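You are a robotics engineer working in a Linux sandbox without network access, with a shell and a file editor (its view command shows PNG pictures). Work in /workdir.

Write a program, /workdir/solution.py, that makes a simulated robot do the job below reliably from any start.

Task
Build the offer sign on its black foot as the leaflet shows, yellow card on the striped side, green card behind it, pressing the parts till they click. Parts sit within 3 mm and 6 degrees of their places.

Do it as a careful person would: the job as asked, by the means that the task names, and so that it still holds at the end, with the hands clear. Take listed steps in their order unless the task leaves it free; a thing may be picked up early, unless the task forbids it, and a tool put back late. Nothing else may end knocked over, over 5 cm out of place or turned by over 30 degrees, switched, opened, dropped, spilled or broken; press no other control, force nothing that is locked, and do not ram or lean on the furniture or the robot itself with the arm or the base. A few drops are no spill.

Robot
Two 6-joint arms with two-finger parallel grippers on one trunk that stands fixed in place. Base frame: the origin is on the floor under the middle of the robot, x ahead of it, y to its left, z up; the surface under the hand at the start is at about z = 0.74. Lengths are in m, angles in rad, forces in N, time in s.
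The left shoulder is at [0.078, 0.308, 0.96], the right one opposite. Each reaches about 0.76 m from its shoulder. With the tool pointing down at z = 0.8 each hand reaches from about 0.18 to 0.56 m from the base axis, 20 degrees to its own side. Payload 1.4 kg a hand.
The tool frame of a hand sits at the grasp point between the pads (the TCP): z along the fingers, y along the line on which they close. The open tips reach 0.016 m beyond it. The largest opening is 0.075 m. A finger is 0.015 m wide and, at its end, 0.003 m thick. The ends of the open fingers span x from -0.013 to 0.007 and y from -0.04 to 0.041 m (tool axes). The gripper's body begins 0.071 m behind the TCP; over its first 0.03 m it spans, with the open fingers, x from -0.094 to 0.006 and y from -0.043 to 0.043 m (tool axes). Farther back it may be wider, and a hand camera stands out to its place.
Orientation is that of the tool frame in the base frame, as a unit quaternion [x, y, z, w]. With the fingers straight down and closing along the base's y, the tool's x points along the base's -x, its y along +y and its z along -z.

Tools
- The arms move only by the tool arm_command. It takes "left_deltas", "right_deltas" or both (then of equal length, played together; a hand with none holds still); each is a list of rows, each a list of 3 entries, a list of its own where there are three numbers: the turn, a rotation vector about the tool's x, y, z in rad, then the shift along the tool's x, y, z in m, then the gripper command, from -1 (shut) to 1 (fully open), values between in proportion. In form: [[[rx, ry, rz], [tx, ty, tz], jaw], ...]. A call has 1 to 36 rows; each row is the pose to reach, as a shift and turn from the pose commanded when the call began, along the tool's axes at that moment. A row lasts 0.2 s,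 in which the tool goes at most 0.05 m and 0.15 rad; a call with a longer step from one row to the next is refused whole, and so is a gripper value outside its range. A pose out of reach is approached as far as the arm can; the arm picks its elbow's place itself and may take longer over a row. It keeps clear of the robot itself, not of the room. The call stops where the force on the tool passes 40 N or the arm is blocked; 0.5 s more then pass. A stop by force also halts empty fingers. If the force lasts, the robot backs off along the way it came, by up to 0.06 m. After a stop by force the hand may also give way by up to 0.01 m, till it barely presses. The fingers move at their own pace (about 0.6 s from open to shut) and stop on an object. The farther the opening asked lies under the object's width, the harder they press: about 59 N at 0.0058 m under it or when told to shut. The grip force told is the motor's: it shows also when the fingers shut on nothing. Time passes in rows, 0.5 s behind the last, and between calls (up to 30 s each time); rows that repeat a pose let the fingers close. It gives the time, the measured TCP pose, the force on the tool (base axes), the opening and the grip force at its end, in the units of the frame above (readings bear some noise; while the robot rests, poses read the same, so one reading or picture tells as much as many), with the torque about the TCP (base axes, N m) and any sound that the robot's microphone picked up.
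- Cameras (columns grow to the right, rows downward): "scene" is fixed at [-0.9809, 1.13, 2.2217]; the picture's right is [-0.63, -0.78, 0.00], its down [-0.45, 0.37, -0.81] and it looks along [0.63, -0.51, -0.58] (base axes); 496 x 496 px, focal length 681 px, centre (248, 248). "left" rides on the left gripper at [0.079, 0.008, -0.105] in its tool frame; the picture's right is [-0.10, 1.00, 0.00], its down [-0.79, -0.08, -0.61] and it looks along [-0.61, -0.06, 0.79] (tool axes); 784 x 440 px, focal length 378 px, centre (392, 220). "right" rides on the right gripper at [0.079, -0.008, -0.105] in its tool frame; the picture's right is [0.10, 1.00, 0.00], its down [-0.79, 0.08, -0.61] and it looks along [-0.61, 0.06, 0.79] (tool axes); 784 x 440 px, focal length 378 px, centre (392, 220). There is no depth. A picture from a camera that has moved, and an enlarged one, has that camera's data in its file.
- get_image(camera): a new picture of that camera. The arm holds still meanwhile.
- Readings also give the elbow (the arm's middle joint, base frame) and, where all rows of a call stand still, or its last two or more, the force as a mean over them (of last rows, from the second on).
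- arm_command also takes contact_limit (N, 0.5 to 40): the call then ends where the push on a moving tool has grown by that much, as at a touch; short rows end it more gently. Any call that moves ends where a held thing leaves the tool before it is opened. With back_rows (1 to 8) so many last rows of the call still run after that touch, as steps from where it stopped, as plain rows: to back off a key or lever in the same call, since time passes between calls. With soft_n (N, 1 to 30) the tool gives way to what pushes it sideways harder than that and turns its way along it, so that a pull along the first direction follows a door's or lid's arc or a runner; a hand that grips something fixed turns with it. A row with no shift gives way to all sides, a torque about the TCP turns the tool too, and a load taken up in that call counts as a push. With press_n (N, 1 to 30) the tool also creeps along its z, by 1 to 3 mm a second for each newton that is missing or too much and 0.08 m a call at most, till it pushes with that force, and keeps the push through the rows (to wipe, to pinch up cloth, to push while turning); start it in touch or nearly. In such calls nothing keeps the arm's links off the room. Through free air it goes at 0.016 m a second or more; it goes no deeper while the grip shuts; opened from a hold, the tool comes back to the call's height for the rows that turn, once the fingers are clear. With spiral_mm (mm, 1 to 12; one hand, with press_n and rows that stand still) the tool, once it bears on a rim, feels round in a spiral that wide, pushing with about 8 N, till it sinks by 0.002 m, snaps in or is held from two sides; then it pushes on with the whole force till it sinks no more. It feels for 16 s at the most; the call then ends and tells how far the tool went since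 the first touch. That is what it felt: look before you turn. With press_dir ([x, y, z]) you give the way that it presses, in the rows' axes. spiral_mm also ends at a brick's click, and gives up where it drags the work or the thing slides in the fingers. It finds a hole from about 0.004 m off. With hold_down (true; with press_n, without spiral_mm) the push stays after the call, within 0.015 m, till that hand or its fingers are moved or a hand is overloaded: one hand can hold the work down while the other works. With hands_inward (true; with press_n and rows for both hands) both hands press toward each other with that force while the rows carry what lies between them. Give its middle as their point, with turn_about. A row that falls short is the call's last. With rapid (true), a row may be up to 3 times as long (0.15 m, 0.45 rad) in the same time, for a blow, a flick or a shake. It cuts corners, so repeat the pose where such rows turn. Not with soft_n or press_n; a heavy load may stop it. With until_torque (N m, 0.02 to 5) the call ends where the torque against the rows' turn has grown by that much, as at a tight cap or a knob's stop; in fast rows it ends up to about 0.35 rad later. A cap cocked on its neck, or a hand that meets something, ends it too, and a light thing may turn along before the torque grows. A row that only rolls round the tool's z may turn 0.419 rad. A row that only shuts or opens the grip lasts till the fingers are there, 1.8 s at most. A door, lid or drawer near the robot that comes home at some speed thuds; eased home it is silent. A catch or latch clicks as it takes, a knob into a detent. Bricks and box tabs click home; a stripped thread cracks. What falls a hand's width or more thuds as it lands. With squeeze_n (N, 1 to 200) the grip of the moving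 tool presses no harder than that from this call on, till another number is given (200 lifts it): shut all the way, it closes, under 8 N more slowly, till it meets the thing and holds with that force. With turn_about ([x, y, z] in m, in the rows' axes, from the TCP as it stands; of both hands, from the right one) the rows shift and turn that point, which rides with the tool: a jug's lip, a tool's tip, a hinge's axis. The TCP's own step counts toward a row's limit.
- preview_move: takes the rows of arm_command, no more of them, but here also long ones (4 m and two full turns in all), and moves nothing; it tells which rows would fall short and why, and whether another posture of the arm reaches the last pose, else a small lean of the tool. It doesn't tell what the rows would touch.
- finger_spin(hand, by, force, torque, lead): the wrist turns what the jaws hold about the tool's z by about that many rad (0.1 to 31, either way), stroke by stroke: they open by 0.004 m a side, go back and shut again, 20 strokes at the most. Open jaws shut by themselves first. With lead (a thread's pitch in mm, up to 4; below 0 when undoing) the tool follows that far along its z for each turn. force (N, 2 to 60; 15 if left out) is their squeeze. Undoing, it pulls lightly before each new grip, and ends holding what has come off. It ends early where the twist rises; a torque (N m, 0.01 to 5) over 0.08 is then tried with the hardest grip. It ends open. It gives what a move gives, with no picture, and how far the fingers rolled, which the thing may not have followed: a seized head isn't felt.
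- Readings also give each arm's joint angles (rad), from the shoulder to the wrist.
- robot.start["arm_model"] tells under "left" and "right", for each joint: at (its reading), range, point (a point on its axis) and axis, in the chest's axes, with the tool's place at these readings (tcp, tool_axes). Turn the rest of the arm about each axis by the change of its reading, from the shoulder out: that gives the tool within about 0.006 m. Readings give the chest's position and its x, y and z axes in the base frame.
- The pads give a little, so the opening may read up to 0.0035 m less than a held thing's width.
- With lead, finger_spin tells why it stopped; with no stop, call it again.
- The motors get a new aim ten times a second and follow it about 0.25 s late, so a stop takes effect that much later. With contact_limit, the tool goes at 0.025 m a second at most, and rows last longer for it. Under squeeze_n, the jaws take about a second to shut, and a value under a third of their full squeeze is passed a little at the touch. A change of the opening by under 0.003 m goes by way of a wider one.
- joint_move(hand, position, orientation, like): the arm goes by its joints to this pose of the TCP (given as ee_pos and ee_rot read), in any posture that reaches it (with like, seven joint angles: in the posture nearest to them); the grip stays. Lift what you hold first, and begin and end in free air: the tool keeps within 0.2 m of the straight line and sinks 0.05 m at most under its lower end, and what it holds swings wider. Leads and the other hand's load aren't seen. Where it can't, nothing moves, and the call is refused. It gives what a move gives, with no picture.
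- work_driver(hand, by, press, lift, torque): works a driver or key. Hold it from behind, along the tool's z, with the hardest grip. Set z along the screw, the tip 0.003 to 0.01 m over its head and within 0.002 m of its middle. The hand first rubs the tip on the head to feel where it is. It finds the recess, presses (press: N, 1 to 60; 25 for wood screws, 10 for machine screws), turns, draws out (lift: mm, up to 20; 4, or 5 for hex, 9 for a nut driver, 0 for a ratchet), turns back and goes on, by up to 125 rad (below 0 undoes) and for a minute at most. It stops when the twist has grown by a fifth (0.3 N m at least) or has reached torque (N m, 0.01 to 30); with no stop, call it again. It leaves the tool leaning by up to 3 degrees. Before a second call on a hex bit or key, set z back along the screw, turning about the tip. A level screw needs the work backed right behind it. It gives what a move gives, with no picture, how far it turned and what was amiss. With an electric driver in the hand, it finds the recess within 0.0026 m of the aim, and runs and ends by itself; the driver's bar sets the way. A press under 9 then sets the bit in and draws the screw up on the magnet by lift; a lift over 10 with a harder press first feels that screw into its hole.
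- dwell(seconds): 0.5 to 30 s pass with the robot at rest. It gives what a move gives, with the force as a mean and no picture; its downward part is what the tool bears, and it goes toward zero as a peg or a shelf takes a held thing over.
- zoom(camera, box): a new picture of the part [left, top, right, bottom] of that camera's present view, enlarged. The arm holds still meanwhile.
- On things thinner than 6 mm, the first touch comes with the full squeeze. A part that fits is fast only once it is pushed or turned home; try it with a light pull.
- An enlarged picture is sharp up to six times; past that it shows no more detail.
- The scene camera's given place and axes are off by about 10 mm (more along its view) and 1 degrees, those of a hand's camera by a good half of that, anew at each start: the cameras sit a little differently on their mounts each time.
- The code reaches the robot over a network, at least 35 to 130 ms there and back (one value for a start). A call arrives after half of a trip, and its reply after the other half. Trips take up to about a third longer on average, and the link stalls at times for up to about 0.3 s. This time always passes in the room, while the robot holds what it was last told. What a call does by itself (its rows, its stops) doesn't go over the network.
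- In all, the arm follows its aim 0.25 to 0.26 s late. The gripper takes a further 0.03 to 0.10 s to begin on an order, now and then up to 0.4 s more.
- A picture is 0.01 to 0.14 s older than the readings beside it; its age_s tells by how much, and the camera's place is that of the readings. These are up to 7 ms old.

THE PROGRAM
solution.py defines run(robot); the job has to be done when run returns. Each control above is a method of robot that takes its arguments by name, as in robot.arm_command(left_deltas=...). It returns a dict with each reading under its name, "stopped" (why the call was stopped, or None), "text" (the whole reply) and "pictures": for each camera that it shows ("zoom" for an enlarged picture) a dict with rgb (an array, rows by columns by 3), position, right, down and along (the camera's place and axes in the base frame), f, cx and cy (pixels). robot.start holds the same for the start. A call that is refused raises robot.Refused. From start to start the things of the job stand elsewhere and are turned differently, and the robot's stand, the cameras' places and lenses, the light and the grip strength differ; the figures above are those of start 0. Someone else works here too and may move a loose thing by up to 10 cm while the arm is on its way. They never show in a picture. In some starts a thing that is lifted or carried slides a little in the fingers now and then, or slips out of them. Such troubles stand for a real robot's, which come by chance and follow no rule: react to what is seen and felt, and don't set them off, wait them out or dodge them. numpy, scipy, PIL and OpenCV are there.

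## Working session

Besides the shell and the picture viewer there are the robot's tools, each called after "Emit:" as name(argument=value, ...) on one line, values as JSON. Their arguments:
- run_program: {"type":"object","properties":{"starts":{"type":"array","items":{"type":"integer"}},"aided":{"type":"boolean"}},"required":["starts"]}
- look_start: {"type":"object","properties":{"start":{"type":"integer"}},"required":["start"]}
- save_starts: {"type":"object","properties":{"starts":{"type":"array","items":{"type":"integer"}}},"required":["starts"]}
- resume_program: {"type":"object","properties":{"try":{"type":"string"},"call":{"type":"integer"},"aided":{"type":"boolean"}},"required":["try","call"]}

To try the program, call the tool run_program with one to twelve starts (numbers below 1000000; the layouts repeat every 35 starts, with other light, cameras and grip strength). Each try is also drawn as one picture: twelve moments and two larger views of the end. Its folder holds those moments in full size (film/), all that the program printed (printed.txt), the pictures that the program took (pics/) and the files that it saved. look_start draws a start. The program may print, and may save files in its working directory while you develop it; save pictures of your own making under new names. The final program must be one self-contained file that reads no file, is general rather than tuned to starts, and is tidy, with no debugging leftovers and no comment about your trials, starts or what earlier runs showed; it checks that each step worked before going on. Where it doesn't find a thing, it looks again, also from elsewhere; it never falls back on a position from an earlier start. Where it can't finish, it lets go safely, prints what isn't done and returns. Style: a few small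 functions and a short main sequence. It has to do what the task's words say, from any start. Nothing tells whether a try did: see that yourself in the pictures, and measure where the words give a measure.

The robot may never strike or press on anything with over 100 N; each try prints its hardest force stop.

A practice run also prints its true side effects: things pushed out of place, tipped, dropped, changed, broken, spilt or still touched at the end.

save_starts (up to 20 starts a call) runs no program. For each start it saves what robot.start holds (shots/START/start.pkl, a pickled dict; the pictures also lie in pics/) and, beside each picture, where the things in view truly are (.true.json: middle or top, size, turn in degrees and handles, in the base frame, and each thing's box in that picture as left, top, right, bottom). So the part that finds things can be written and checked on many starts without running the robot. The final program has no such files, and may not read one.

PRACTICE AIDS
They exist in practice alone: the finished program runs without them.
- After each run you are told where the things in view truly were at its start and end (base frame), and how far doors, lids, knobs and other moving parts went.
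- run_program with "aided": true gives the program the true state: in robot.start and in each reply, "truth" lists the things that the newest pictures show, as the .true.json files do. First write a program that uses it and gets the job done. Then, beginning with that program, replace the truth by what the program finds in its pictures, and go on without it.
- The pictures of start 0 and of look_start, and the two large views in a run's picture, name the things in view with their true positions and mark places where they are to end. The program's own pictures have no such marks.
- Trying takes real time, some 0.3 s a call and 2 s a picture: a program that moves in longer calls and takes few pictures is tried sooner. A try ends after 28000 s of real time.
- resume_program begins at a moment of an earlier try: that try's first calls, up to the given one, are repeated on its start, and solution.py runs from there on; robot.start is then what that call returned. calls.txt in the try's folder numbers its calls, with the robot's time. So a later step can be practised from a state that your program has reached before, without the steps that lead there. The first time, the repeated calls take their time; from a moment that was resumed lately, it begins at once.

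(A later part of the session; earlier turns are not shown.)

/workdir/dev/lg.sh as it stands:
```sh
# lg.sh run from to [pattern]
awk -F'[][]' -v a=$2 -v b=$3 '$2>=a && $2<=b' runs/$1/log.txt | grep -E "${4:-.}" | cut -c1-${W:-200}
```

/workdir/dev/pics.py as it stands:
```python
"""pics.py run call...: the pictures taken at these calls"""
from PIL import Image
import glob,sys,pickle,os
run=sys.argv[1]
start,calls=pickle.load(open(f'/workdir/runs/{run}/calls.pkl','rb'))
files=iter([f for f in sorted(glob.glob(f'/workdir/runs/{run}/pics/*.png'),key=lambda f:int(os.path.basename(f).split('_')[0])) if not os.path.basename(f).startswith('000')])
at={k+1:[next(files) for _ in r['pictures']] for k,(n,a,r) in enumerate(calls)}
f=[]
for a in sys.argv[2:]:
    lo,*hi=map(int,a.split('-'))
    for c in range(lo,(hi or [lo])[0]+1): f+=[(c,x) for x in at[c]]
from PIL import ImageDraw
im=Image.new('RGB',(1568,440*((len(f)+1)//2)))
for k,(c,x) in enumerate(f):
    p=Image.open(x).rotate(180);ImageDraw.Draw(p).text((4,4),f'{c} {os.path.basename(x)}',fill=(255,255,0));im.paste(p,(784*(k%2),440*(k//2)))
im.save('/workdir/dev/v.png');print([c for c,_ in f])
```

```bash
cd /workdir && W=170 sh dev/lg.sh 049_start39 240 333 'off|sink|press|TEXT|SET|STEP|swoop' | cut -c1-170; echo; W=170 sh dev/lg.sh 048_start119 305 322 'off|sink|press|TEXT|SET|STEP|swoop'
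```

```text
[240]     swoop 9.7 [ 0.94  0.33  7.33  0.23 -0.38  0.1 ] [ 1.2 -0.1  0.8] [-0.12 -0.28  0.33 -0.28 -0.1   0.19]
[241]     swoop 9.7 [ 0.25  0.67  9.66  0.03 -0.22 -0.01] [ 1.1 -0.9  0.5] [-0.09 -0.4   0.26 -0.3  -0.25  0.15]
[243]   off rail [-0.23  0.31  9.52 -0.21 -0.16 -0.14] [0.28 0.32 0.18 0.3  0.14 0.22]
[244]   sink 1.2 [-0.25 -0.29  1.86 -0.28 -0.17 -0.07] [ 0.3  0.3 -0.2] [-0.09 -0.4   0.26 -0.3  -0.25  0.15]
[245] TEXT None ['heard: snap']
[245]   press 5 [ 0.44 -0.19 -0.08  0.01 -0.26 -0.06] [-0.46, -0.35, 5.68] 3
[251]   off rail [-0.16  0.01  0.61 -0.63  0.   -0.21] [0.24 0.36 0.19 0.4  0.17 0.24]
[251] SET rail 3
[251] STEP star 3.0 left [0.   0.   0.02] 30
[271]   off star [-0.2   4.28 23.54  0.03 -0.38  0.26] [0.26 0.25 0.19 0.38 0.31 0.38]
[274]     swoop 11.3 [ 0.71  0.13 11.18 -0.29 -0.11  0.05] [0.2 0.6 0.3] [0. 0. 0. 0. 0. 0.]
[276]   off star [ 1.13 -0.15 11.15 -0.22 -0.14  0.13] [0.23 0.22 0.18 0.33 0.24 0.34]
[277]     swoop 11.3 [ 0.43  0.33 12.41  0.17 -0.06  0.11] [ 0.8 -0.1  0.5] [-0.07  0.17 -0.27  0.19 -0.14 -0.02]
[279]   off star [ 0.35 -0.15 12.43  0.14 -0.07  0.14] [0.22 0.2  0.17 0.29 0.21 0.3 ]
[280]   sink 2.8 [ 0.16 -0.43  4.85  0.1  -0.07 -0.05] [0.1 0.5 0.4] [-0.07  0.17 -0.27  0.19 -0.14 -0.02]
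[281] TEXT None ['heard: snap, pop']
[281]   press 5 [ 0.71  0.28 -0.24  0.34 -0.24  0.12] [-2.17, 1.0, 4.18] 3
[282]   press 9 [ 1.4   0.39 -0.88  0.13 -0.31  0.22] [0.56, -0.59, 9.21] 3
[283]   press 14 [ 2.14  0.62 -1.44 -0.02 -0.45  0.31] [1.17, -0.39, 14.56] 3
[284]   press 20 [ 2.59  1.57 -2.28  0.36 -0.63  0.43] [0.45, 0.3, 20.22] 3
[290]   off star [-0.06 -0.03  0.36  0.83 -0.04  0.06] [0.23 0.18 0.19 0.45 0.25 0.28]
[290] SET star 3
[290] STEP star 1.2 right [0.   0.   0.02] 30
[302]   press 5 [-1.32 -0.06 -1.51  0.21  0.05 -0.1 ] [1.67, 1.39, 6.02] 3
[303]   press 9 [-0.92  0.19 -2.34  0.35  0.57 -0.04] [0.55, 0.76, 7.94] 3
[304]   press 14 [-2.26  1.17 -3.87  0.52  0.91 -0.06] [-0.8, -0.58, 11.98] 3
[305]   press 20 [-3.05  2.07 -5.34  0.64  0.99 -0.09] [-0.47, -0.6, 18.31] 3
[311]   off star [ 0.14  0.14 -0.14  0.69 -0.26  0.4 ] [0.42 0.19 0.43 0.38 0.38 0.3 ]
[311] SET star 3
[311] STEP rail 2.0 right [0.    0.    0.018] 45
[324] TEXT None ['heard: snap']
[330]   off rail [ 0.02  0.02  0.38 -0.05 -0.22 -0.28] [0.5  0.43 0.61 0.76 0.43 0.27]
[330] SET rail 4

[306]   off star [ 1.56  0.76 20.97 -0.23 -0.59  0.16] [0.24 0.23 0.18 0.38 0.31 0.28]
[308]     swoop 11.3 [-0.11 -0.05 13.56 -0.1  -0.04  0.05] [-0.4  0.7  1.2] [0. 0. 0. 0. 0. 0.]
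[310]   off star [-0.17  0.31 13.54 -0.13 -0.06  0.02] [0.21 0.2  0.17 0.33 0.24 0.25]
[311]   sink 2.8 [ 0.31  0.38  4.29 -0.07 -0.19  0.03] [ 0.6 -0.9  0.6] [0. 0. 0. 0. 0. 0.]
[312] TEXT None ['heard: snap']
[312]   press 5 [ 1.   -0.92 -0.43 -0.38 -0.29  0.16] [-0.16, -1.57, 3.9] 4
[313] TEXT None ['heard: pop']
[318]   off star [ 0.32 -0.21  0.41 -0.7   0.   -0.12] [0.19 0.38 0.19 0.32 0.22 0.39]
[318] SET star 3
[318] STEP star 0.8 right [0.   0.   0.02] 30
```

Emit:
run_program(starts=[50,51,52,53,54,55,56,59,60,61,62,63])

```text
start 50: the program ran to its end; ended at 662 s after 379 calls; force stops 0; side effects: none; picture: runs/050_start50/film.png
truly, at the start (base frame, m): sign foot middle [0.461, 0.058, 0.757], turned 25.0 degrees; pointer arrow middle [0.305, 0.054, 0.751], turned -75.0 degrees; green offer card middle [0.36, 0.224, 0.782], turned -92.0 degrees; yellow offer card middle [0.405, 0.223, 0.782], turned -92.0 degrees; sign stem middle [0.377, -0.042, 0.784], turned -117.0 degrees; card frame middle [0.469, 0.221, 0.817], turned -92.0 degrees; top rail middle [0.343, -0.151, 0.75], turned 120.0 degrees; sale star middle [0.517, -0.087, 0.771], turned -79.0 degrees; parts block middle [0.419, 0.222, 0.758], turned -92.0 degrees; number two block middle [0.56, -0.294, 0.756], turned -85.0 degrees
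truly, at the end (base frame, m): sign foot middle [0.396, 0.089, 0.757], turned 0.0 degrees; green offer card middle [0.396, 0.094, 0.892], turned -1.0 degrees; yellow offer card middle [0.397, 0.085, 0.892], turned -1.0 degrees; card frame middle [0.396, 0.089, 0.884], turned -1.0 degrees; top rail middle [0.396, 0.089, 0.94], turned 180.0 degrees; sale star middle [0.396, 0.089, 0.973], turned 0.0 degrees; parts block middle [0.419, 0.222, 0.758], turned -92.0 degrees; number seven block middle [0.56, -0.42, 0.756], turned -99.0 degrees; number nine block middle [0.56, -0.357, 0.756], turned -94.0 degrees; number two block middle [0.56, -0.294, 0.756], turned -85.0 degrees
The sign is built.

start 51: the program ran to its end; ended at 576 s after 321 calls; force stops 0; side effects: none; picture: runs/050_start51/film.png
truly, at the start (base frame, m): sign foot middle [0.444, 0.041, 0.757], turned 124.0 degrees; pointer arrow middle [0.281, 0.196, 0.751], turned -11.0 degrees; green offer card middle [0.378, 0.211, 0.782], turned -84.0 degrees; yellow offer card middle [0.423, 0.216, 0.782], turned -84.0 degrees; sign stem middle [0.385, -0.081, 0.784], turned -121.0 degrees; card frame middle [0.486, 0.223, 0.817], turned -84.0 degrees; top rail middle [0.294, -0.027, 0.75], turned 72.0 degrees; sale star middle [0.443, -0.088, 0.771], turned 90.0 degrees; parts block middle [0.436, 0.218, 0.758], turned -84.0 degrees; number two block middle [0.51, -0.294, 0.756], turned -85.0 degrees; number nine block middle [0.51, -0.357, 0.756], turned -94.0 degrees; number three block middle [0.582, -0.294, 0.756], turned -91.0 degrees; number six block middle [0.582, -0.357, 0.756], turned -94.0 degrees; number seven block middle [0.51, -0.42, 0.756], turned -99.0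 degrees; offer sign leaflet middle [0.704, 0.008, 0.873], turned -101.0 degrees; number eight block middle [0.654, -0.294, 0.756], turned -91.0 degrees
truly, at the end (base frame, m): sign foot middle [0.4, 0.06, 0.757], turned 15.0 degrees; pointer arrow middle [0.426, 0.067, 0.785], turned 15.0 degrees; green offer card middle [0.4, 0.064, 0.892], turned 15.0 degrees; yellow offer card middle [0.402, 0.057, 0.892], turned 15.0 degrees; sign stem middle [0.4, 0.06, 0.8], turned -165.0 degrees; card frame middle [0.4, 0.06, 0.884], turned 15.0 degrees; top rail middle [0.4, 0.06, 0.94], turned -165.0 degrees; sale star middle [0.4, 0.06, 0.973], turned 15.0 degrees; number seven block middle [0.51, -0.42, 0.756], turned -99.0 degrees; number nine block middle [0.51, -0.357, 0.756], turned -94.0 degrees; parts block middle [0.436, 0.218, 0.758], turned -84.0 degrees; number two block middle [0.51, -0.294, 0.756], turned -85.0 degrees; number one block middle [0.582, -0.42, 0.756], turned -83.0 degrees; number six block middle [0.582, -0.357, 0.756], turned -94.0 degrees
The sign is built.

start 52: the program ran to its end; ended at 541 s after 314 calls; force stops 0; side effects: none; picture: runs/050_start52/film.png
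truly, at the start (base frame, m): sign foot middle [0.512, -0.107, 0.757], turned -101.0 degrees; pointer arrow middle [0.292, 0.124, 0.751], turned 4.0 degrees; green offer card middle [0.413, 0.057, 0.782], turned -78.0 degrees; yellow offer card middle [0.457, 0.066, 0.782], turned -78.0 degrees; sign stem middle [0.375, -0.143, 0.784], turned -106.0 degrees; card frame middle [0.519, 0.079, 0.817], turned -78.0 degrees; top rail middle [0.408, -0.208, 0.75], turned -175.0 degrees; sale star middle [0.604, -0.173, 0.771], turned 88.0 degrees; parts block middle [0.47, 0.069, 0.758], turned -78.0 degrees; number two block middle [0.56, -0.444, 0.756], turned -85.0 degrees; number nine block middle [0.56, -0.507, 0.756], turned -94.0 degrees; number three block middle [0.632, -0.444, 0.756], turned -91.0 degrees; offer sign leaflet middle [0.761, -0.16, 0.873], turned -84.0 degrees
truly, at the end (base frame, m): sign foot middle [0.34, -0.045, 0.757], turned -60.0 degrees; pointer arrow middle [0.353, -0.068, 0.785], turned -60.0 degrees; green offer card middle [0.344, -0.042, 0.892], turned -60.0 degrees; yellow offer card middle [0.337, -0.047, 0.892], turned -60.0 degrees; sign stem middle [0.34, -0.045, 0.8], turned -60.0 degrees; card frame middle [0.34, -0.045, 0.884], turned -60.0 degrees; top rail middle [0.34, -0.045, 0.94], turned -60.0 degrees; sale star middle [0.34, -0.045, 0.973], turned 120.0 degrees; number two block middle [0.56, -0.444, 0.756], turned -85.0 degrees; number nine block middle [0.56, -0.507, 0.756], turned -94.0 degrees; number seven block middle [0.56, -0.57, 0.756], turned -99.0 degrees
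The sign is built.

start 53: the program ran to its end; ended at 518 s after 309 calls; force stops 0; side effects: none; picture: runs/050_start53/film.png
truly, at the start (base frame, m): sign foot middle [0.581, -0.145, 0.757], turned -98.0 degrees; pointer arrow middle [0.404, -0.011, 0.751], turned -129.0 degrees; green offer card middle [0.487, 0.063, 0.782], turned -89.0 degrees; yellow offer card middle [0.532, 0.064, 0.782], turned -89.0 degrees; sign stem middle [0.465, -0.186, 0.784], turned -79.0 degrees; card frame middle [0.596, 0.065, 0.817], turned -89.0 degrees; top rail middle [0.425, -0.13, 0.75], turned -174.0 degrees; sale star middle [0.405, -0.278, 0.771], turned -45.0 degrees; parts block middle [0.546, 0.064, 0.758], turned -89.0 degrees; number two block middle [0.61, -0.444, 0.756], turned -85.0 degrees
truly, at the end (base frame, m): sign foot middle [0.371, 0.076, 0.757], turned -120.0 degrees; pointer arrow middle [0.358, 0.053, 0.785], turned -120.0 degrees; green offer card middle [0.374, 0.074, 0.892], turned -120.0 degrees; yellow offer card middle [0.367, 0.078, 0.892], turned -120.0 degrees; sign stem middle [0.371, 0.076, 0.8], turned -30.0 degrees; card frame middle [0.371, 0.076, 0.884], turned -120.0 degrees; top rail middle [0.371, 0.076, 0.94], turned -120.0 degrees; sale star middle [0.371, 0.076, 0.973], turned 60.0 degrees
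The sign is built.

start 54: the program ran to its end; ended at 610 s after 344 calls; force stops 0; side effects: none; picture: runs/050_start54/film.png
truly, at the start (base frame, m): sign foot middle [0.534, -0.089, 0.757], turned -19.0 degrees; pointer arrow middle [0.322, -0.055, 0.751], turned -168.0 degrees; green offer card middle [0.415, 0.093, 0.782], turned -85.0 degrees; yellow offer card middle [0.46, 0.096, 0.782], turned -85.0 degrees; sign stem middle [0.433, -0.058, 0.784], turned -69.0 degrees; card frame middle [0.523, 0.101, 0.817], turned -85.0 degrees; top rail middle [0.359, -0.253, 0.75], turned -115.0 degrees; sale star middle [0.388, -0.129, 0.771], turned 31.0 degrees; number nine block middle [0.56, -0.457, 0.756], turned -94.0 degrees; parts block middle [0.474, 0.097, 0.758], turned -85.0 degrees; number seven block middle [0.56, -0.52, 0.756], turned -99.0 degrees
truly, at the end (base frame, m): sign foot middle [0.309, 0.055, 0.757], turned 105.0 degrees; pointer arrow middle [0.302, 0.081, 0.785], turned 105.0 degrees; green offer card middle [0.305, 0.055, 0.892], turned -75.0 degrees; sign stem middle [0.309, 0.055, 0.8], turned 15.0 degrees; card frame middle [0.309, 0.055, 0.884], turned -75.0 degrees; top rail middle [0.309, 0.055, 0.94], turned -75.0 degrees; sale star middle [0.309, 0.055, 0.973], turned 105.0 degrees; number nine block middle [0.56, -0.457, 0.756], turned -94.0 degrees; number two block middle [0.56, -0.394, 0.756], turned -85.0 degrees; number seven block middle [0.56, -0.52, 0.756], turned -99.0 degrees
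The sign is built.

start 55: the program ran to its end; ended at 956 s after 507 calls; force stops 0; side effects: none; picture: runs/050_start55/film.png
truly, at the start (base frame, m): sign foot middle [0.575, -0.003, 0.757], turned -86.0 degrees; pointer arrow middle [0.352, 0.075, 0.751], turned 73.0 degrees; green offer card middle [0.459, 0.153, 0.782], turned -82.0 degrees; yellow offer card middle [0.503, 0.159, 0.782], turned -82.0 degrees; sign stem middle [0.465, -0.103, 0.784], turned -101.0 degrees; card frame middle [0.566, 0.168, 0.817], turned -82.0 degrees; top rail middle [0.377, -0.055, 0.75], turned 104.0 degrees; sale star middle [0.48, -0.024, 0.771], turned -177.0 degrees; parts block middle [0.517, 0.161, 0.758], turned -82.0 degrees; number two block middle [0.61, -0.344, 0.756], turned -85.0 degrees
truly, at the end (base frame, m): sign foot middle [0.361, -0.216, 0.757], turned -46.0 degrees; pointer arrow middle [0.379, -0.235, 0.785], turned -46.0 degrees; green offer card middle [0.364, -0.214, 0.892], turned -45.0 degrees; yellow offer card middle [0.358, -0.219, 0.892], turned -46.0 degrees; sign stem middle [0.361, -0.216, 0.8], turned -46.0 degrees; card frame middle [0.361, -0.216, 0.884], turned -45.0 degrees; top rail middle [0.361, -0.216, 0.94], turned -46.0 degrees; sale star middle [0.361, -0.216, 0.973], turned 134.0 degrees
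The sign is built.

start 56: the program ran to its end; ended at 448 s after 169 calls; force stops 0; side effects: none; picture: runs/050_start56/film.png
truly, at the start (base frame, m): sign foot middle [0.553, 0.034, 0.757], turned -114.0 degrees; pointer arrow middle [0.281, 0.258, 0.751], turned 51.0 degrees; green offer card middle [0.481, 0.226, 0.782], turned -90.0 degrees; yellow offer card middle [0.526, 0.225, 0.782], turned -90.0 degrees; sign stem middle [0.396, 0.013, 0.784], turned -66.0 degrees; card frame middle [0.59, 0.225, 0.817], turned -90.0 degrees; top rail middle [0.41, -0.172, 0.75], turned 26.0 degrees; sale star middle [0.394, 0.098, 0.771], turned 27.0 degrees; number two block middle [0.56, -0.294, 0.756], turned -85.0 degrees
truly, at the end (base frame, m): sign foot middle [0.316, -0.047, 0.757], turned -75.0 degrees; pointer arrow middle [0.44, -0.001, 0.751], turned -71.0 degrees; green offer card middle [0.481, 0.226, 0.782], turned -90.0 degrees; yellow offer card middle [0.526, 0.225, 0.782], turned -90.0 degrees; sign stem middle [0.316, -0.047, 0.8], turned 15.0 degrees; card frame middle [0.59, 0.225, 0.817], turned -90.0 degrees; top rail middle [0.41, -0.172, 0.75], turned 26.0 degrees; sale star middle [0.394, 0.098, 0.771], turned 27.0 degrees; number seven block middle [0.56, -0.42, 0.756], turned -99.0 degrees; number nine block middle [0.56, -0.357, 0.756], turned -94.0 degrees; number two block middle [0.56, -0.294, 0.756], turned -85.0 degrees
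Not set: arrow, frame, green card, yellow card, rail, star (no free way for the right arm).

start 59: the program ran to its end; ended at 559 s after 318 calls; force stops 0; side effects: none; picture: runs/050_start59/film.png
truly, at the start (base frame, m): sign foot middle [0.5, -0.088, 0.757], turned -58.0 degrees; pointer arrow middle [0.363, 0.064, 0.751], turned 33.0 degrees; green offer card middle [0.463, 0.078, 0.782], turned -93.0 degrees; yellow offer card middle [0.508, 0.076, 0.782], turned -93.0 degrees; sign stem middle [0.487, -0.193, 0.784], turned -61.0 degrees; card frame middle [0.572, 0.073, 0.817], turned -93.0 degrees; top rail middle [0.326, -0.234, 0.75], turned -83.0 degrees; sale star middle [0.377, -0.116, 0.771], turned -148.0 degrees; number two block middle [0.61, -0.444, 0.756], turned -85.0 degrees; parts block middle [0.522, 0.075, 0.758], turned -93.0 degrees
truly, at the end (base frame, m): sign foot middle [0.498, -0.106, 0.757], turned -15.0 degrees; pointer arrow middle [0.524, -0.113, 0.785], turned -15.0 degrees; green offer card middle [0.499, -0.102, 0.892], turned 166.0 degrees; yellow offer card middle [0.497, -0.11, 0.892], turned -15.0 degrees; sign stem middle [0.498, -0.106, 0.8], turned -15.0 degrees; card frame middle [0.498, -0.106, 0.884], turned -15.0 degrees; top rail middle [0.498, -0.106, 0.94], turned 165.0 degrees; sale star middle [0.498, -0.106, 0.973], turned 165.0 degrees
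The sign is built.

start 60: the program ran to its end; ended at 534 s after 316 calls; force stops 0; side effects: none; picture: runs/050_start60/film.png
truly, at the start (base frame, m): sign foot middle [0.507, -0.108, 0.757], turned -78.0 degrees; pointer arrow middle [0.284, 0.074, 0.751], turned 120.0 degrees; green offer card middle [0.422, 0.064, 0.782], turned -92.0 degrees; yellow offer card middle [0.467, 0.062, 0.782], turned -92.0 degrees; sign stem middle [0.454, -0.242, 0.784], turned -115.0 degrees; card frame middle [0.53, 0.06, 0.817], turned -92.0 degrees; top rail middle [0.358, -0.092, 0.75], turned 173.0 degrees; sale star middle [0.253, -0.049, 0.771], turned -112.0 degrees; number two block middle [0.51, -0.444, 0.756], turned -85.0 degrees; number nine block middle [0.51, -0.507, 0.756], turned -94.0 degrees; number three block middle [0.582, -0.444, 0.756], turned -91.0 degrees; parts block middle [0.48, 0.062, 0.758], turned -92.0 degrees
truly, at the end (base frame, m): sign foot middle [0.32, -0.197, 0.757], turned -1.0 degrees; pointer arrow middle [0.347, -0.198, 0.785], turned -1.0 degrees; green offer card middle [0.321, -0.193, 0.892], turned 179.0 degrees; yellow offer card middle [0.32, -0.201, 0.892], turned 179.0 degrees; sign stem middle [0.32, -0.197, 0.8], turned -1.0 degrees; card frame middle [0.32, -0.197, 0.884], turned 179.0 degrees; top rail middle [0.32, -0.197, 0.94], turned 179.0 degrees; sale star middle [0.32, -0.197, 0.973], turned 179.0 degrees; number two block middle [0.51, -0.444, 0.756], turned -85.0 degrees; number nine block middle [0.51, -0.507, 0.756], turned -94.0 degrees; number seven block middle [0.51, -0.57, 0.756], turned -99.0 degrees; number three block middle [0.582, -0.444, 0.756], turned -91.0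 degrees; number six block middle [0.582, -0.507, 0.756], turned -94.0 degrees
The sign is built.

start 61: the program ran to its end; ended at 978 s after 501 calls; force stops 0; side effects: sg rail is still touched; picture: runs/050_start61/film.png
truly, at the start (base frame, m): sign foot middle [0.538, -0.185, 0.757], turned -149.0 degrees; pointer arrow middle [0.368, -0.036, 0.751], turned 81.0 degrees; green offer card middle [0.479, 0.026, 0.782], turned -92.0 degrees; yellow offer card middle [0.524, 0.024, 0.782], turned -92.0 degrees; sign stem middle [0.473, -0.276, 0.784], turned -85.0 degrees; card frame middle [0.588, 0.021, 0.817], turned -92.0 degrees; top rail middle [0.384, -0.256, 0.75], turned 101.0 degrees; sale star middle [0.3, -0.248, 0.771], turned 109.0 degrees; number two block middle [0.56, -0.494, 0.756], turned -85.0 degrees; parts block middle [0.538, 0.023, 0.758], turned -92.0 degrees; number nine block middle [0.56, -0.557, 0.756], turned -94.0 degrees
truly, at the end (base frame, m): sign foot middle [0.538, -0.185, 0.757], turned -149.0 degrees; pointer arrow middle [0.514, -0.199, 0.785], turned -150.0 degrees; green offer card middle [0.539, -0.19, 0.892], turned -150.0 degrees; yellow offer card middle [0.535, -0.182, 0.892], turned -150.0 degrees; sign stem middle [0.538, -0.185, 0.8], turned -60.0 degrees; card frame middle [0.538, -0.185, 0.884], turned -150.0 degrees; top rail middle [0.535, -0.186, 0.966], turned -150.0 degrees; sale star middle [0.3, -0.248, 0.771], turned 109.0 degrees; offer sign leaflet middle [0.777, -0.143, 0.873], turned -78.0 degrees; parts block middle [0.537, 0.023, 0.758], turned -92.0 degrees; number two block middle [0.56, -0.494, 0.756], turned -85.0 degrees; number three block middle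 [0.632, -0.494, 0.756], turned -91.0 degrees; number eight block middle [0.704, -0.494, 0.756], turned -91.0 degrees; number nine block middle [0.56, -0.557, 0.756], turned -94.0 degrees; number six block middle [0.632, -0.557, 0.756], turned -94.0 degrees
Not set: rail, star (the right arm was stopped: stopped in row 17 (right hand): the arm was blocked; the commanded pose is now the measured one).
The right hand stays where it is: no room to lay the rail down.

start 62: the program ran to its end; ended at 575 s after 300 calls; force stops 0; side effects: none; picture: runs/050_start62/film.png
truly, at the start (base frame, m): sign foot middle [0.586, -0.063, 0.757], turned 162.0 degrees; pointer arrow middle [0.365, 0.197, 0.751], turned 77.0 degrees; green offer card middle [0.504, 0.139, 0.782], turned -82.0 degrees; yellow offer card middle [0.549, 0.146, 0.782], turned -82.0 degrees; sign stem middle [0.39, -0.004, 0.784], turned -66.0 degrees; card frame middle [0.612, 0.154, 0.817], turned -82.0 degrees; top rail middle [0.316, 0.073, 0.75], turned 88.0 degrees; sale star middle [0.471, -0.04, 0.771], turned 93.0 degrees; number two block middle [0.61, -0.344, 0.756], turned -85.0 degrees; parts block middle [0.562, 0.147, 0.758], turned -82.0 degrees
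truly, at the end (base frame, m): sign foot middle [0.354, -0.107, 0.757], turned 90.0 degrees; pointer arrow middle [0.354, -0.081, 0.785], turned 90.0 degrees; green offer card middle [0.351, -0.107, 0.892], turned -90.0 degrees; yellow offer card middle [0.359, -0.107, 0.892], turned -90.0 degrees; sign stem middle [0.354, -0.107, 0.8], turned 0.0 degrees; card frame middle [0.354, -0.107, 0.884], turned -90.0 degrees; top rail middle [0.354, -0.107, 0.94], turned 90.0 degrees; sale star middle [0.354, -0.107, 0.973], turned 90.0 degrees
The sign is built.

start 63: the program ran to its end; ended at 557 s after 316 calls; force stops 0; side effects: none; picture: runs/050_start63/film.png
truly, at the start (base frame, m): sign foot middle [0.487, -0.105, 0.757], turned -109.0 degrees; pointer arrow middle [0.316, -0.092, 0.751], turned -96.0 degrees; green offer card middle [0.384, 0.059, 0.782], turned -87.0 degrees; yellow offer card middle [0.429, 0.061, 0.782], turned -87.0 degrees; sign stem middle [0.388, -0.079, 0.784], turned -95.0 degrees; card frame middle [0.493, 0.064, 0.817], turned -87.0 degrees; top rail middle [0.324, -0.265, 0.75], turned -97.0 degrees; sale star middle [0.458, -0.283, 0.771], turned -50.0 degrees; number two block middle [0.56, -0.444, 0.756], turned -85.0 degrees; parts block middle [0.443, 0.062, 0.758], turned -87.0 degrees; number nine block middle [0.56, -0.507, 0.756], turned -94.0 degrees; offer sign leaflet middle [0.737, -0.134, 0.873], turned -79.0 degrees; number three block middle [0.632, -0.444, 0.756], turned -91.0 degrees; number six block middle [0.632, -0.507, 0.756], turned -94.0 degrees
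truly, at the end (base frame, m): sign foot middle [0.487, -0.105, 0.757], turned -109.0 degrees; pointer arrow middle [0.479, -0.13, 0.785], turned -108.0 degrees; green offer card middle [0.491, -0.106, 0.892], turned -108.0 degrees; yellow offer card middle [0.483, -0.103, 0.892], turned -108.0 degrees; sign stem middle [0.487, -0.105, 0.8], turned -108.0 degrees; card frame middle [0.487, -0.105, 0.884], turned -108.0 degrees; top rail middle [0.487, -0.105, 0.94], turned -108.0 degrees; sale star middle [0.487, -0.105, 0.973], turned 72.0 degrees; number two block middle [0.56, -0.444, 0.756], turned -85.0 degrees; number nine block middle [0.56, -0.507, 0.756], turned -94.0 degrees; number seven block middle [0.56, -0.57, 0.756], turned -99.0 degrees
The sign is built.
```

```bash
cd /workdir && python3 dev/sum.py 12 | cut -c1-420
```

```text
050_start50 | foot@16 3.4l10 footmove | stem@37 1.2l20 x1 | arrow@68 2.6l30 
   <73 TROUBLE arrow the arrow is not where it was> | arrow@83 8.0l-170 
   <96 NOTE meeting 7.2 [0.293 0.025 1.107]> | arrow@98 1.5r50 x3 | frame@174 4.4l25 tight1.2@174 x1 | green@208 1.6l25 tight0.2@221 x1 | yello@252 5.5l45 ~frame@279 x1 | rail@292 1.1l25 x1 | star@326 3.8l35 tight2.9@328 tight6.4@342 
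   <342 TROUBLE star no free way for the left arm> tight4.1@348 x1 | 379 calls cpu 126
050_start51 | foot@16 3.5l10 footmove | stem@41 1.2l20 x1 | arrow@73 6.0l-5 x1 | frame@117 4.4l25 tight2.1@119 x1 | green@152 2.5l30 tight0.2@166 x1 | yello@192 5.4l40 x1 | rail@230 1.4r30 tight1.3@232 
   <235 TROUBLE rail the rail is not where it was> | rail@253 13.8l40 tight0.4@265 x1 | star@282 2.6r30 tight1.3@284 x1 | 321 calls cpu 134
050_start52 | foot@16 3.4r15 footmove | stem@37 1.1r20 x1 | arrow@70 5.5r-5 x1 | frame@124 3.9l25 tight2.9@140 x2 | green@164 1.5l25 tight1.4@164 ~green@168 x1 | yello@208 4.1l45 ~frame@242 x1 | rail@242 1.8r20 ~frame@278 x1 | star@278 9.1r35 x1 | 314 calls cpu 100
050_start53 | foot@18 4.0r30 footmove | stem@46 1.1r25 x1 | arrow@78 2.4r30 tight0.2@80 ~foot@117 x1 | frame@117 7.3l30 tight2.2@117 x1 | green@152 3.1r40 x1 | yello@196 5.9r55 ~frame@220 x1 | rail@239 1.4r30 x1 | star@274 2.1r30 tight2.3@276 x1 | 309 calls cpu 86
050_start54 | foot@16 4.2r15 footmove | stem@38 1.0r20 ~stem@51 x1 | arrow@71 2.6l20 x4 | frame@131 4.1l25 tight2.6@133 x1 | green@166 1.4l25 tight0.1@179 x1 | yello@205 4.9l40 x1 | rail@245 1.8r25 x1 | star@275 2.1r30 tight1.5@277 
   <304 None ['heard: pop']> x1 | star@309 0.7l25 tight2.2@309 tight1.2@311 P9 P14 P20 x0 | rail@328 1.7l45 x0 | 344 calls cpu 110
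050_start55 | foot@16 5.2r35 footmove | stem@38 1.1r20 x1 | arrow@79 2.5r25 
   <84 TROUBLE arrow the arrow is not where it was> | arrow@94 4.2r25 ~foot@133 x1 | frame@133 9.4l35 tight2.1@133 x2 | green@180 4.7l55 
   <219 TROUBLE green card the green card jams> 
   <250 TROUBLE green card the green card jams> 
   <279 TROUBLE green card the green card jams> 
   <312 TROUBLE green card the green card jams> 
   <344 TROUBLE green card the green card jams> x7 | yello@392 5.9l55 x1 | rail@432 2.1r15 x1 | star@473 2.5r25 tight2.9@475 x1 | 507 calls cpu 132
050_start56 | foot@17 4.6r40 footmove | stem@40 1.3r20 x1 | arrow@73 4.2l5 tight6.4@89 
   <89 TROUBLE arrow no free way for the right arm> tight6.4@101 
   <101 TROUBLE arrow no free way for the right arm> tight6.4@113 
   <113 TROUBLE arrow no free way for the right arm> tight6.4@125 
   <125 TROUBLE arrow no free way for the right arm> tight6.4@137 
   <137 TROUBLE arrow no free way for the right arm> tight6.4@149 
   <149 TROUBLE arrow no free way for the right arm> tight6.4@161 
   <161 TROUBLE arrow no free way for the right arm> | 169 calls cpu 169
050_start59 | foot@20 3.7r15 footmove | stem@44 1.1r20 x1 | arrow@77 2.5r30 x1 | frame@118 9.9r50 tight0.3@120 x1 | green@155 5.7r50 tight0.9@157 tight6.4@169 
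   <169 TROUBLE green card no free way for the right arm> tight0.9@172 x1 | yello@209 6.7l55 x1 | rail@252 2.2r30 x1 | star@285 2.4r40 tight2.7@287 tight1.9@297 x1 | 318 calls cpu 108
050_start60 | foot@16 3.6r20 footmove | stem@39 1.2r20 x1 | arrow@72 2.6r20 
   <77 TROUBLE arrow the arrow is not where it was> | arrow@87 4.0r0 x1 | frame@124 7.4l35 tight1.1@124 x1 | green@159 1.3r25 x1 | yello@201 4.1r35 x1 | rail@249 1.3r15 x1 | star@281 2.5r10 x1 | 316 calls cpu 104
050_start61 | stem@29 0.8r25 x1 | arrow@60 8.9r30 x7 | frame@162 9.0r40 tight0.2@164 x1 | green@199 2.1r35 ~green@203 x1 | yello@241 5.2r50 tight0.9@243 tight0.9@255 x1 | rail@279 2.5r30 
   <293 stopped in row 8 (right hand): the held thing left the tool; the commanded pose is now the measured one ['stopped in row 8 (right hand): the held> 
   <295 TROUBLE rail the right arm was stopped: stopped in row 8 (right hand): the held thing left the tool; the commanded pose is now the> | rail@306 7.8l-140 
   <321 NOTE meeting 4.0 [0.409 0.001 1.132]> | rail@323 0.7r50 P9 P14 
   <358 stopped in row 17 (right hand): the arm was blocked; the commanded pose is now the measured one ['stops so far: 1', 'stopped in row 17 (right han> 
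   <360 TROUBLE rail the right arm was stopped: stopped in row 17 (right hand): the arm was blocked; the commanded pose is now the measure> P9 P14 
   <385 stopped in row 17 (right hand): the arm was blocked; the commanded pose is now the measured one ['stops so far: 2', 'stopped in row 17 (right han> 
   <387 TROUBLE rail the right arm was stopped: stopped in row 17 (right hand): the arm was blocked; the commanded pose is now the measure> P9 P14 
   <416 stopped in row 17 (right hand): the arm was blocked; the commanded pose is now the measured one ['stops so far: 3', 'stopped in row 17 (right han> 
   <418 TROUBLE rail the right arm was stopped: stopped in row 17 (right hand): the arm was blocked; the commanded pose is now the measure> P9 P14 
   <444 stopped in row 17 (right hand): the arm was blocked; the commanded pose is now the measured one ['stops so far: 4', 'stopped in row 17 (right han> 
   <446 TROUBLE rail the right arm was stopped: stopped in row 17 (right hand): the arm was blocked; the commanded pose is now the measure> P9 P14 
   <471 stopped in row 17 (right hand): the arm was blocked; the commanded pose is now the measured one ['stops so far: 5', 'stopped in row 17 (right han> 
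   <473 TROUBLE rail the right arm was stopped: stopped in row 17 (right hand): the arm was blocked; the commanded pose is now the measure> P9 P14 
   <496 stopped in row 17 (right hand): the arm was blocked; the commanded pose is now the measured one ['stops so far: 6', 'stopped in row 17 (right han> 
   <498 TROUBLE rail the right arm was stopped: stopped in row 17 (right hand): the arm was blocked; the commanded pose is now the measure> | 501 calls cpu 173
050_start62 | foot@16 4.4r35 footmove tight2.2@29 ~foot@31 | stem@38 1.2r20 x1 | arrow@70 2.5r30 tight1.3@86 x1 | frame@108 7.7l30 tight0.1@108 ~frame@137 x1 | green@149 2.9l40 tight0.3@166 tight1.1@167 x1 | yello@193 5.1l40 tight0.2@193 tight3.3@209 x1 | rail@230 2.1l35 tight4.0@230 tight0.1@244 x1 | star@260 2.4r25 tight2.2@262 x1 | 300 calls cpu 141
050_start63 | stem@22 1.0r20 x1 | arrow@58 2.7r25 x1 | frame@101 7.6r30 tight1.4@103 ~frame@106 x1 | green@136 3.3r40 ~frame@160 x1 | yello@180 6.6r40 tight0.9@182 tight0.3@193 ~frame@201 x1 | rail@214 2.7r30 x1 | star@244 3.0r35 tight2.6@246 
   <268 None ['heard: snap, pop']> P9 P14 P20 ~rail@277 x1 | star@277 2.1r50 P9 P14 P20 x0 | rail@297 2.5r45 x0 | 316 calls cpu 108
```

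```bash
cd /workdir && W=150 sh dev/lg.sh 050_start61 320 388 'off|sink|press|TEXT|SET|STEP|swoop|fit. *[lr] f[0-9]* rail'; python3 dev/pics.py 050_start61 350-354
```

```text
[321]     fit l f1184 rail q0.64 sh0.84 n175 su0 e1.30
[321]     fit r f2070 rail q0.78 sh0.81 n294 su3 e1.73
[323]     fit l f1483 rail q0.62 sh0.80 n185 su1 e2.47
[323] STEP rail 0.7 right [0.    0.    0.018] 50
[326]     fit r f1161 rail q0.56 sh0.93 n379 su2 e2.50
[326]     fit r f1161 rail q0.57 sh0.94 n374 su0 e2.50
[328]     fit r f1175 rail q0.51 sh0.92 n356 su2 e2.39
[328]     fit r f1175 rail q0.61 sh0.83 n149 su7 e2.39
[329]     fit l f1488 rail q0.62 sh0.80 n185 su0 e2.47
[332]     fit r f1162 rail q0.38 sh0.88 n327 su1 e2.31
[332]     fit r f1162 rail q0.45 sh0.90 n339 su0 e2.31
[333]     fit l f1495 rail q0.61 sh0.80 n187 su0 e2.47
[339]     fit l f1329 rail q0.73 sh1.00 n236 su0 e2.59
[339]     fit r f1170 rail q0.43 sh0.88 n335 su3 e2.31
[339]     fit l f1329 rail q0.74 sh1.00 n236 su0 e2.59
[339]     fit r f1170 rail q0.41 sh0.88 n332 su1 e2.31
[345]     fit l f900 rail q0.72 sh0.79 n264 su1 e1.31
[345]     fit r f634 rail q0.58 sh0.90 n224 su1 e1.71
[345]     fit r f634 rail q0.60 sh0.87 n244 su3 e1.71
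[345]     fit l f900 rail q0.71 sh0.79 n263 su5 e1.31
[345]   off rail [ 2.25 -0.46 22.17  0.39  1.01 -0.03] [0.29 0.31 0.19 0.4  0.17 0.27]
[348]     swoop 9.7 [ 0.88 -0.19 10.86 -0.15 -0.13 -0.07] [ 0.4 -0.9  0.7] [0. 0. 0. 0. 0. 0.]
[350]     fit l f995 rail q0.73 sh0.79 n290 su0 e1.31
[350]     fit r f636 rail q0.55 sh0.90 n225 su0 e1.71
[350]     fit r f636 rail q0.56 sh0.87 n255 su4 e1.71
[350]     fit l f995 rail q0.73 sh0.80 n290 su8 e1.31
[350]   off rail [ 1.   -0.17 10.92  0.12 -0.13  0.03] [0.23 0.25 0.16 0.31 0.13 0.22]
[351]     swoop 9.7 [ 0.34  0.02  9.53  0.08 -0.01 -0.07] [-0.1  0.3  0.2] [-0.05  0.13  0.04 -0.24  0.06 -0.07]
[353]     fit l f1004 rail q0.72 sh0.80 n292 su1 e1.31
[353]     fit r f635 rail q0.55 sh0.90 n225 su0 e1.71
[353]     fit r f635 rail q0.55 sh0.90 n225 su0 e1.71
[353]     fit l f1004 rail q0.72 sh0.80 n292 su1 e1.31
[353]   off rail [ 0.15 -0.47  9.58  0.1   0.07  0.02] [0.21 0.22 0.14 0.27 0.11 0.19]
[354]   sink 1.2 [ 0.19 -0.53  0.95  0.08  0.16  0.04] [-0.6 -0.4  0.8] [-0.05  0.13  0.04 -0.24  0.06 -0.07]
[355]   press 5 [ 0.48  0.04 -0.5  -0.03 -0.1  -0.04] [-0.19, 0.05, 5.03] 2
[356]   press 9 [ 1.47  0.8  -1.51  0.05 -0.28 -0.41] [0.14, 0.06, 9.64] 2
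[357]   press 14 [ 3.11  0.36 -3.18 -0.13 -0.98 -0.37] [-0.84, 0.03, 12.92] 2
[358] TEXT stopped in row 17 (right hand): the arm was blocked; the commanded pose is now the measured one ['stops so far: 1', 'stopped in row 17 (rig
[361] TEXT None ['stops so far: 1']
[363]     fit l f1432 rail q0.75 sh0.80 n418 su0 e1.31
[363]     fit r f806 rail q0.55 sh0.89 n262 su0 e1.65
[363]     fit r f806 rail q0.55 sh0.89 n264 su0 e1.65
[363]     fit l f1432 rail q0.74 sh0.80 n418 su1 e1.31
[364] TEXT None ['stops so far: 1']
[365]     fit r f378 rail q0.64 sh0.90 n133 su0 e1.60
[367] TEXT None ['stops so far: 1']
[369] TEXT None ['stops so far: 1']
[370] TEXT None ['stops so far: 1']
[371] TEXT None ['stops so far: 1']
[372] TEXT None ['stops so far: 1']
[374]     fit l f892 rail q0.72 sh0.80 n264 su2 e1.32
[374]     fit r f635 rail q0.57 sh0.90 n223 su0 e1.69
[374]     fit r f635 rail q0.57 sh0.88 n234 su1 e1.69
[374]     fit l f892 rail q0.72 sh0.80 n264 su2 e1.32
[374]   off rail [ 1.41 -4.09 21.14  0.06 -0.17  0.55] [0.29 0.29 0.18 0.34 0.17 0.25]
[375] TEXT None ['stops so far: 1']
[376] TEXT None ['stops so far: 1']
[377] TEXT None ['stops so far: 1']
[377]     swoop 9.7 [ 1.05  0.44 10.95 -0.05 -0.08 -0.31] [ 0.2 -0.3  0.2] [0. 0. 0. 0. 0. 0.]
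[378] TEXT None ['stops so far: 1']
[378]     swoop 9.7 [ 0.23 -0.38  8.43  0.2  -0.1   0.13] [0.5 0.2 0.1] [ 0.08  0.14  0.01 -0.17  0.11  0.12]
[380]     fit l f993 rail q0.72 sh0.80 n289 su1 e1.32
[380]     fit r f636 rail q0.54 sh0.90 n223 su0 e1.72
[380]     fit r f636 rail q0.57 sh0.93 n189 su7 e1.72
[380]     fit l f993 rail q0.72 sh0.80 n288 su11 e1.32
[380]   off rail [ 0.65 -0.02  8.41  0.35 -0.05  0.11] [0.23 0.24 0.16 0.28 0.13 0.21]
[381] TEXT None ['stops so far: 1']
[381]   sink 1.2 [ 0.65 -0.13  1.63  0.32  0.07  0.08] [ 0.2 -0.8  1.2] [ 0.08  0.14  0.01 -0.17  0.11  0.12]
[382] TEXT None ['stops so far: 1']
[382]   press 5 [ 0.77 -0.18 -0.39  0.17 -0.26  0.1 ] [0.83, 0.06, 6.14] 2
[383] TEXT None ['stops so far: 1']
[383]   press 9 [ 1.39 -0.24 -1.48  0.07 -0.39 -0.05] [-0.79, -0.08, 8.24] 2
[384] TEXT None ['stops so far: 1']
[384]   press 14 [ 3.25 -0.32 -3.44 -0.03 -1.    0.06] [-1.38, 0.27, 13.3] 2
[385] TEXT stopped in row 17 (right hand): the arm was blocked; the commanded pose is now the measured one ['stops so far: 2', 'stopped in row 17 (rig
[388] TEXT None ['stops so far: 2']
[350, 352, 353]
```

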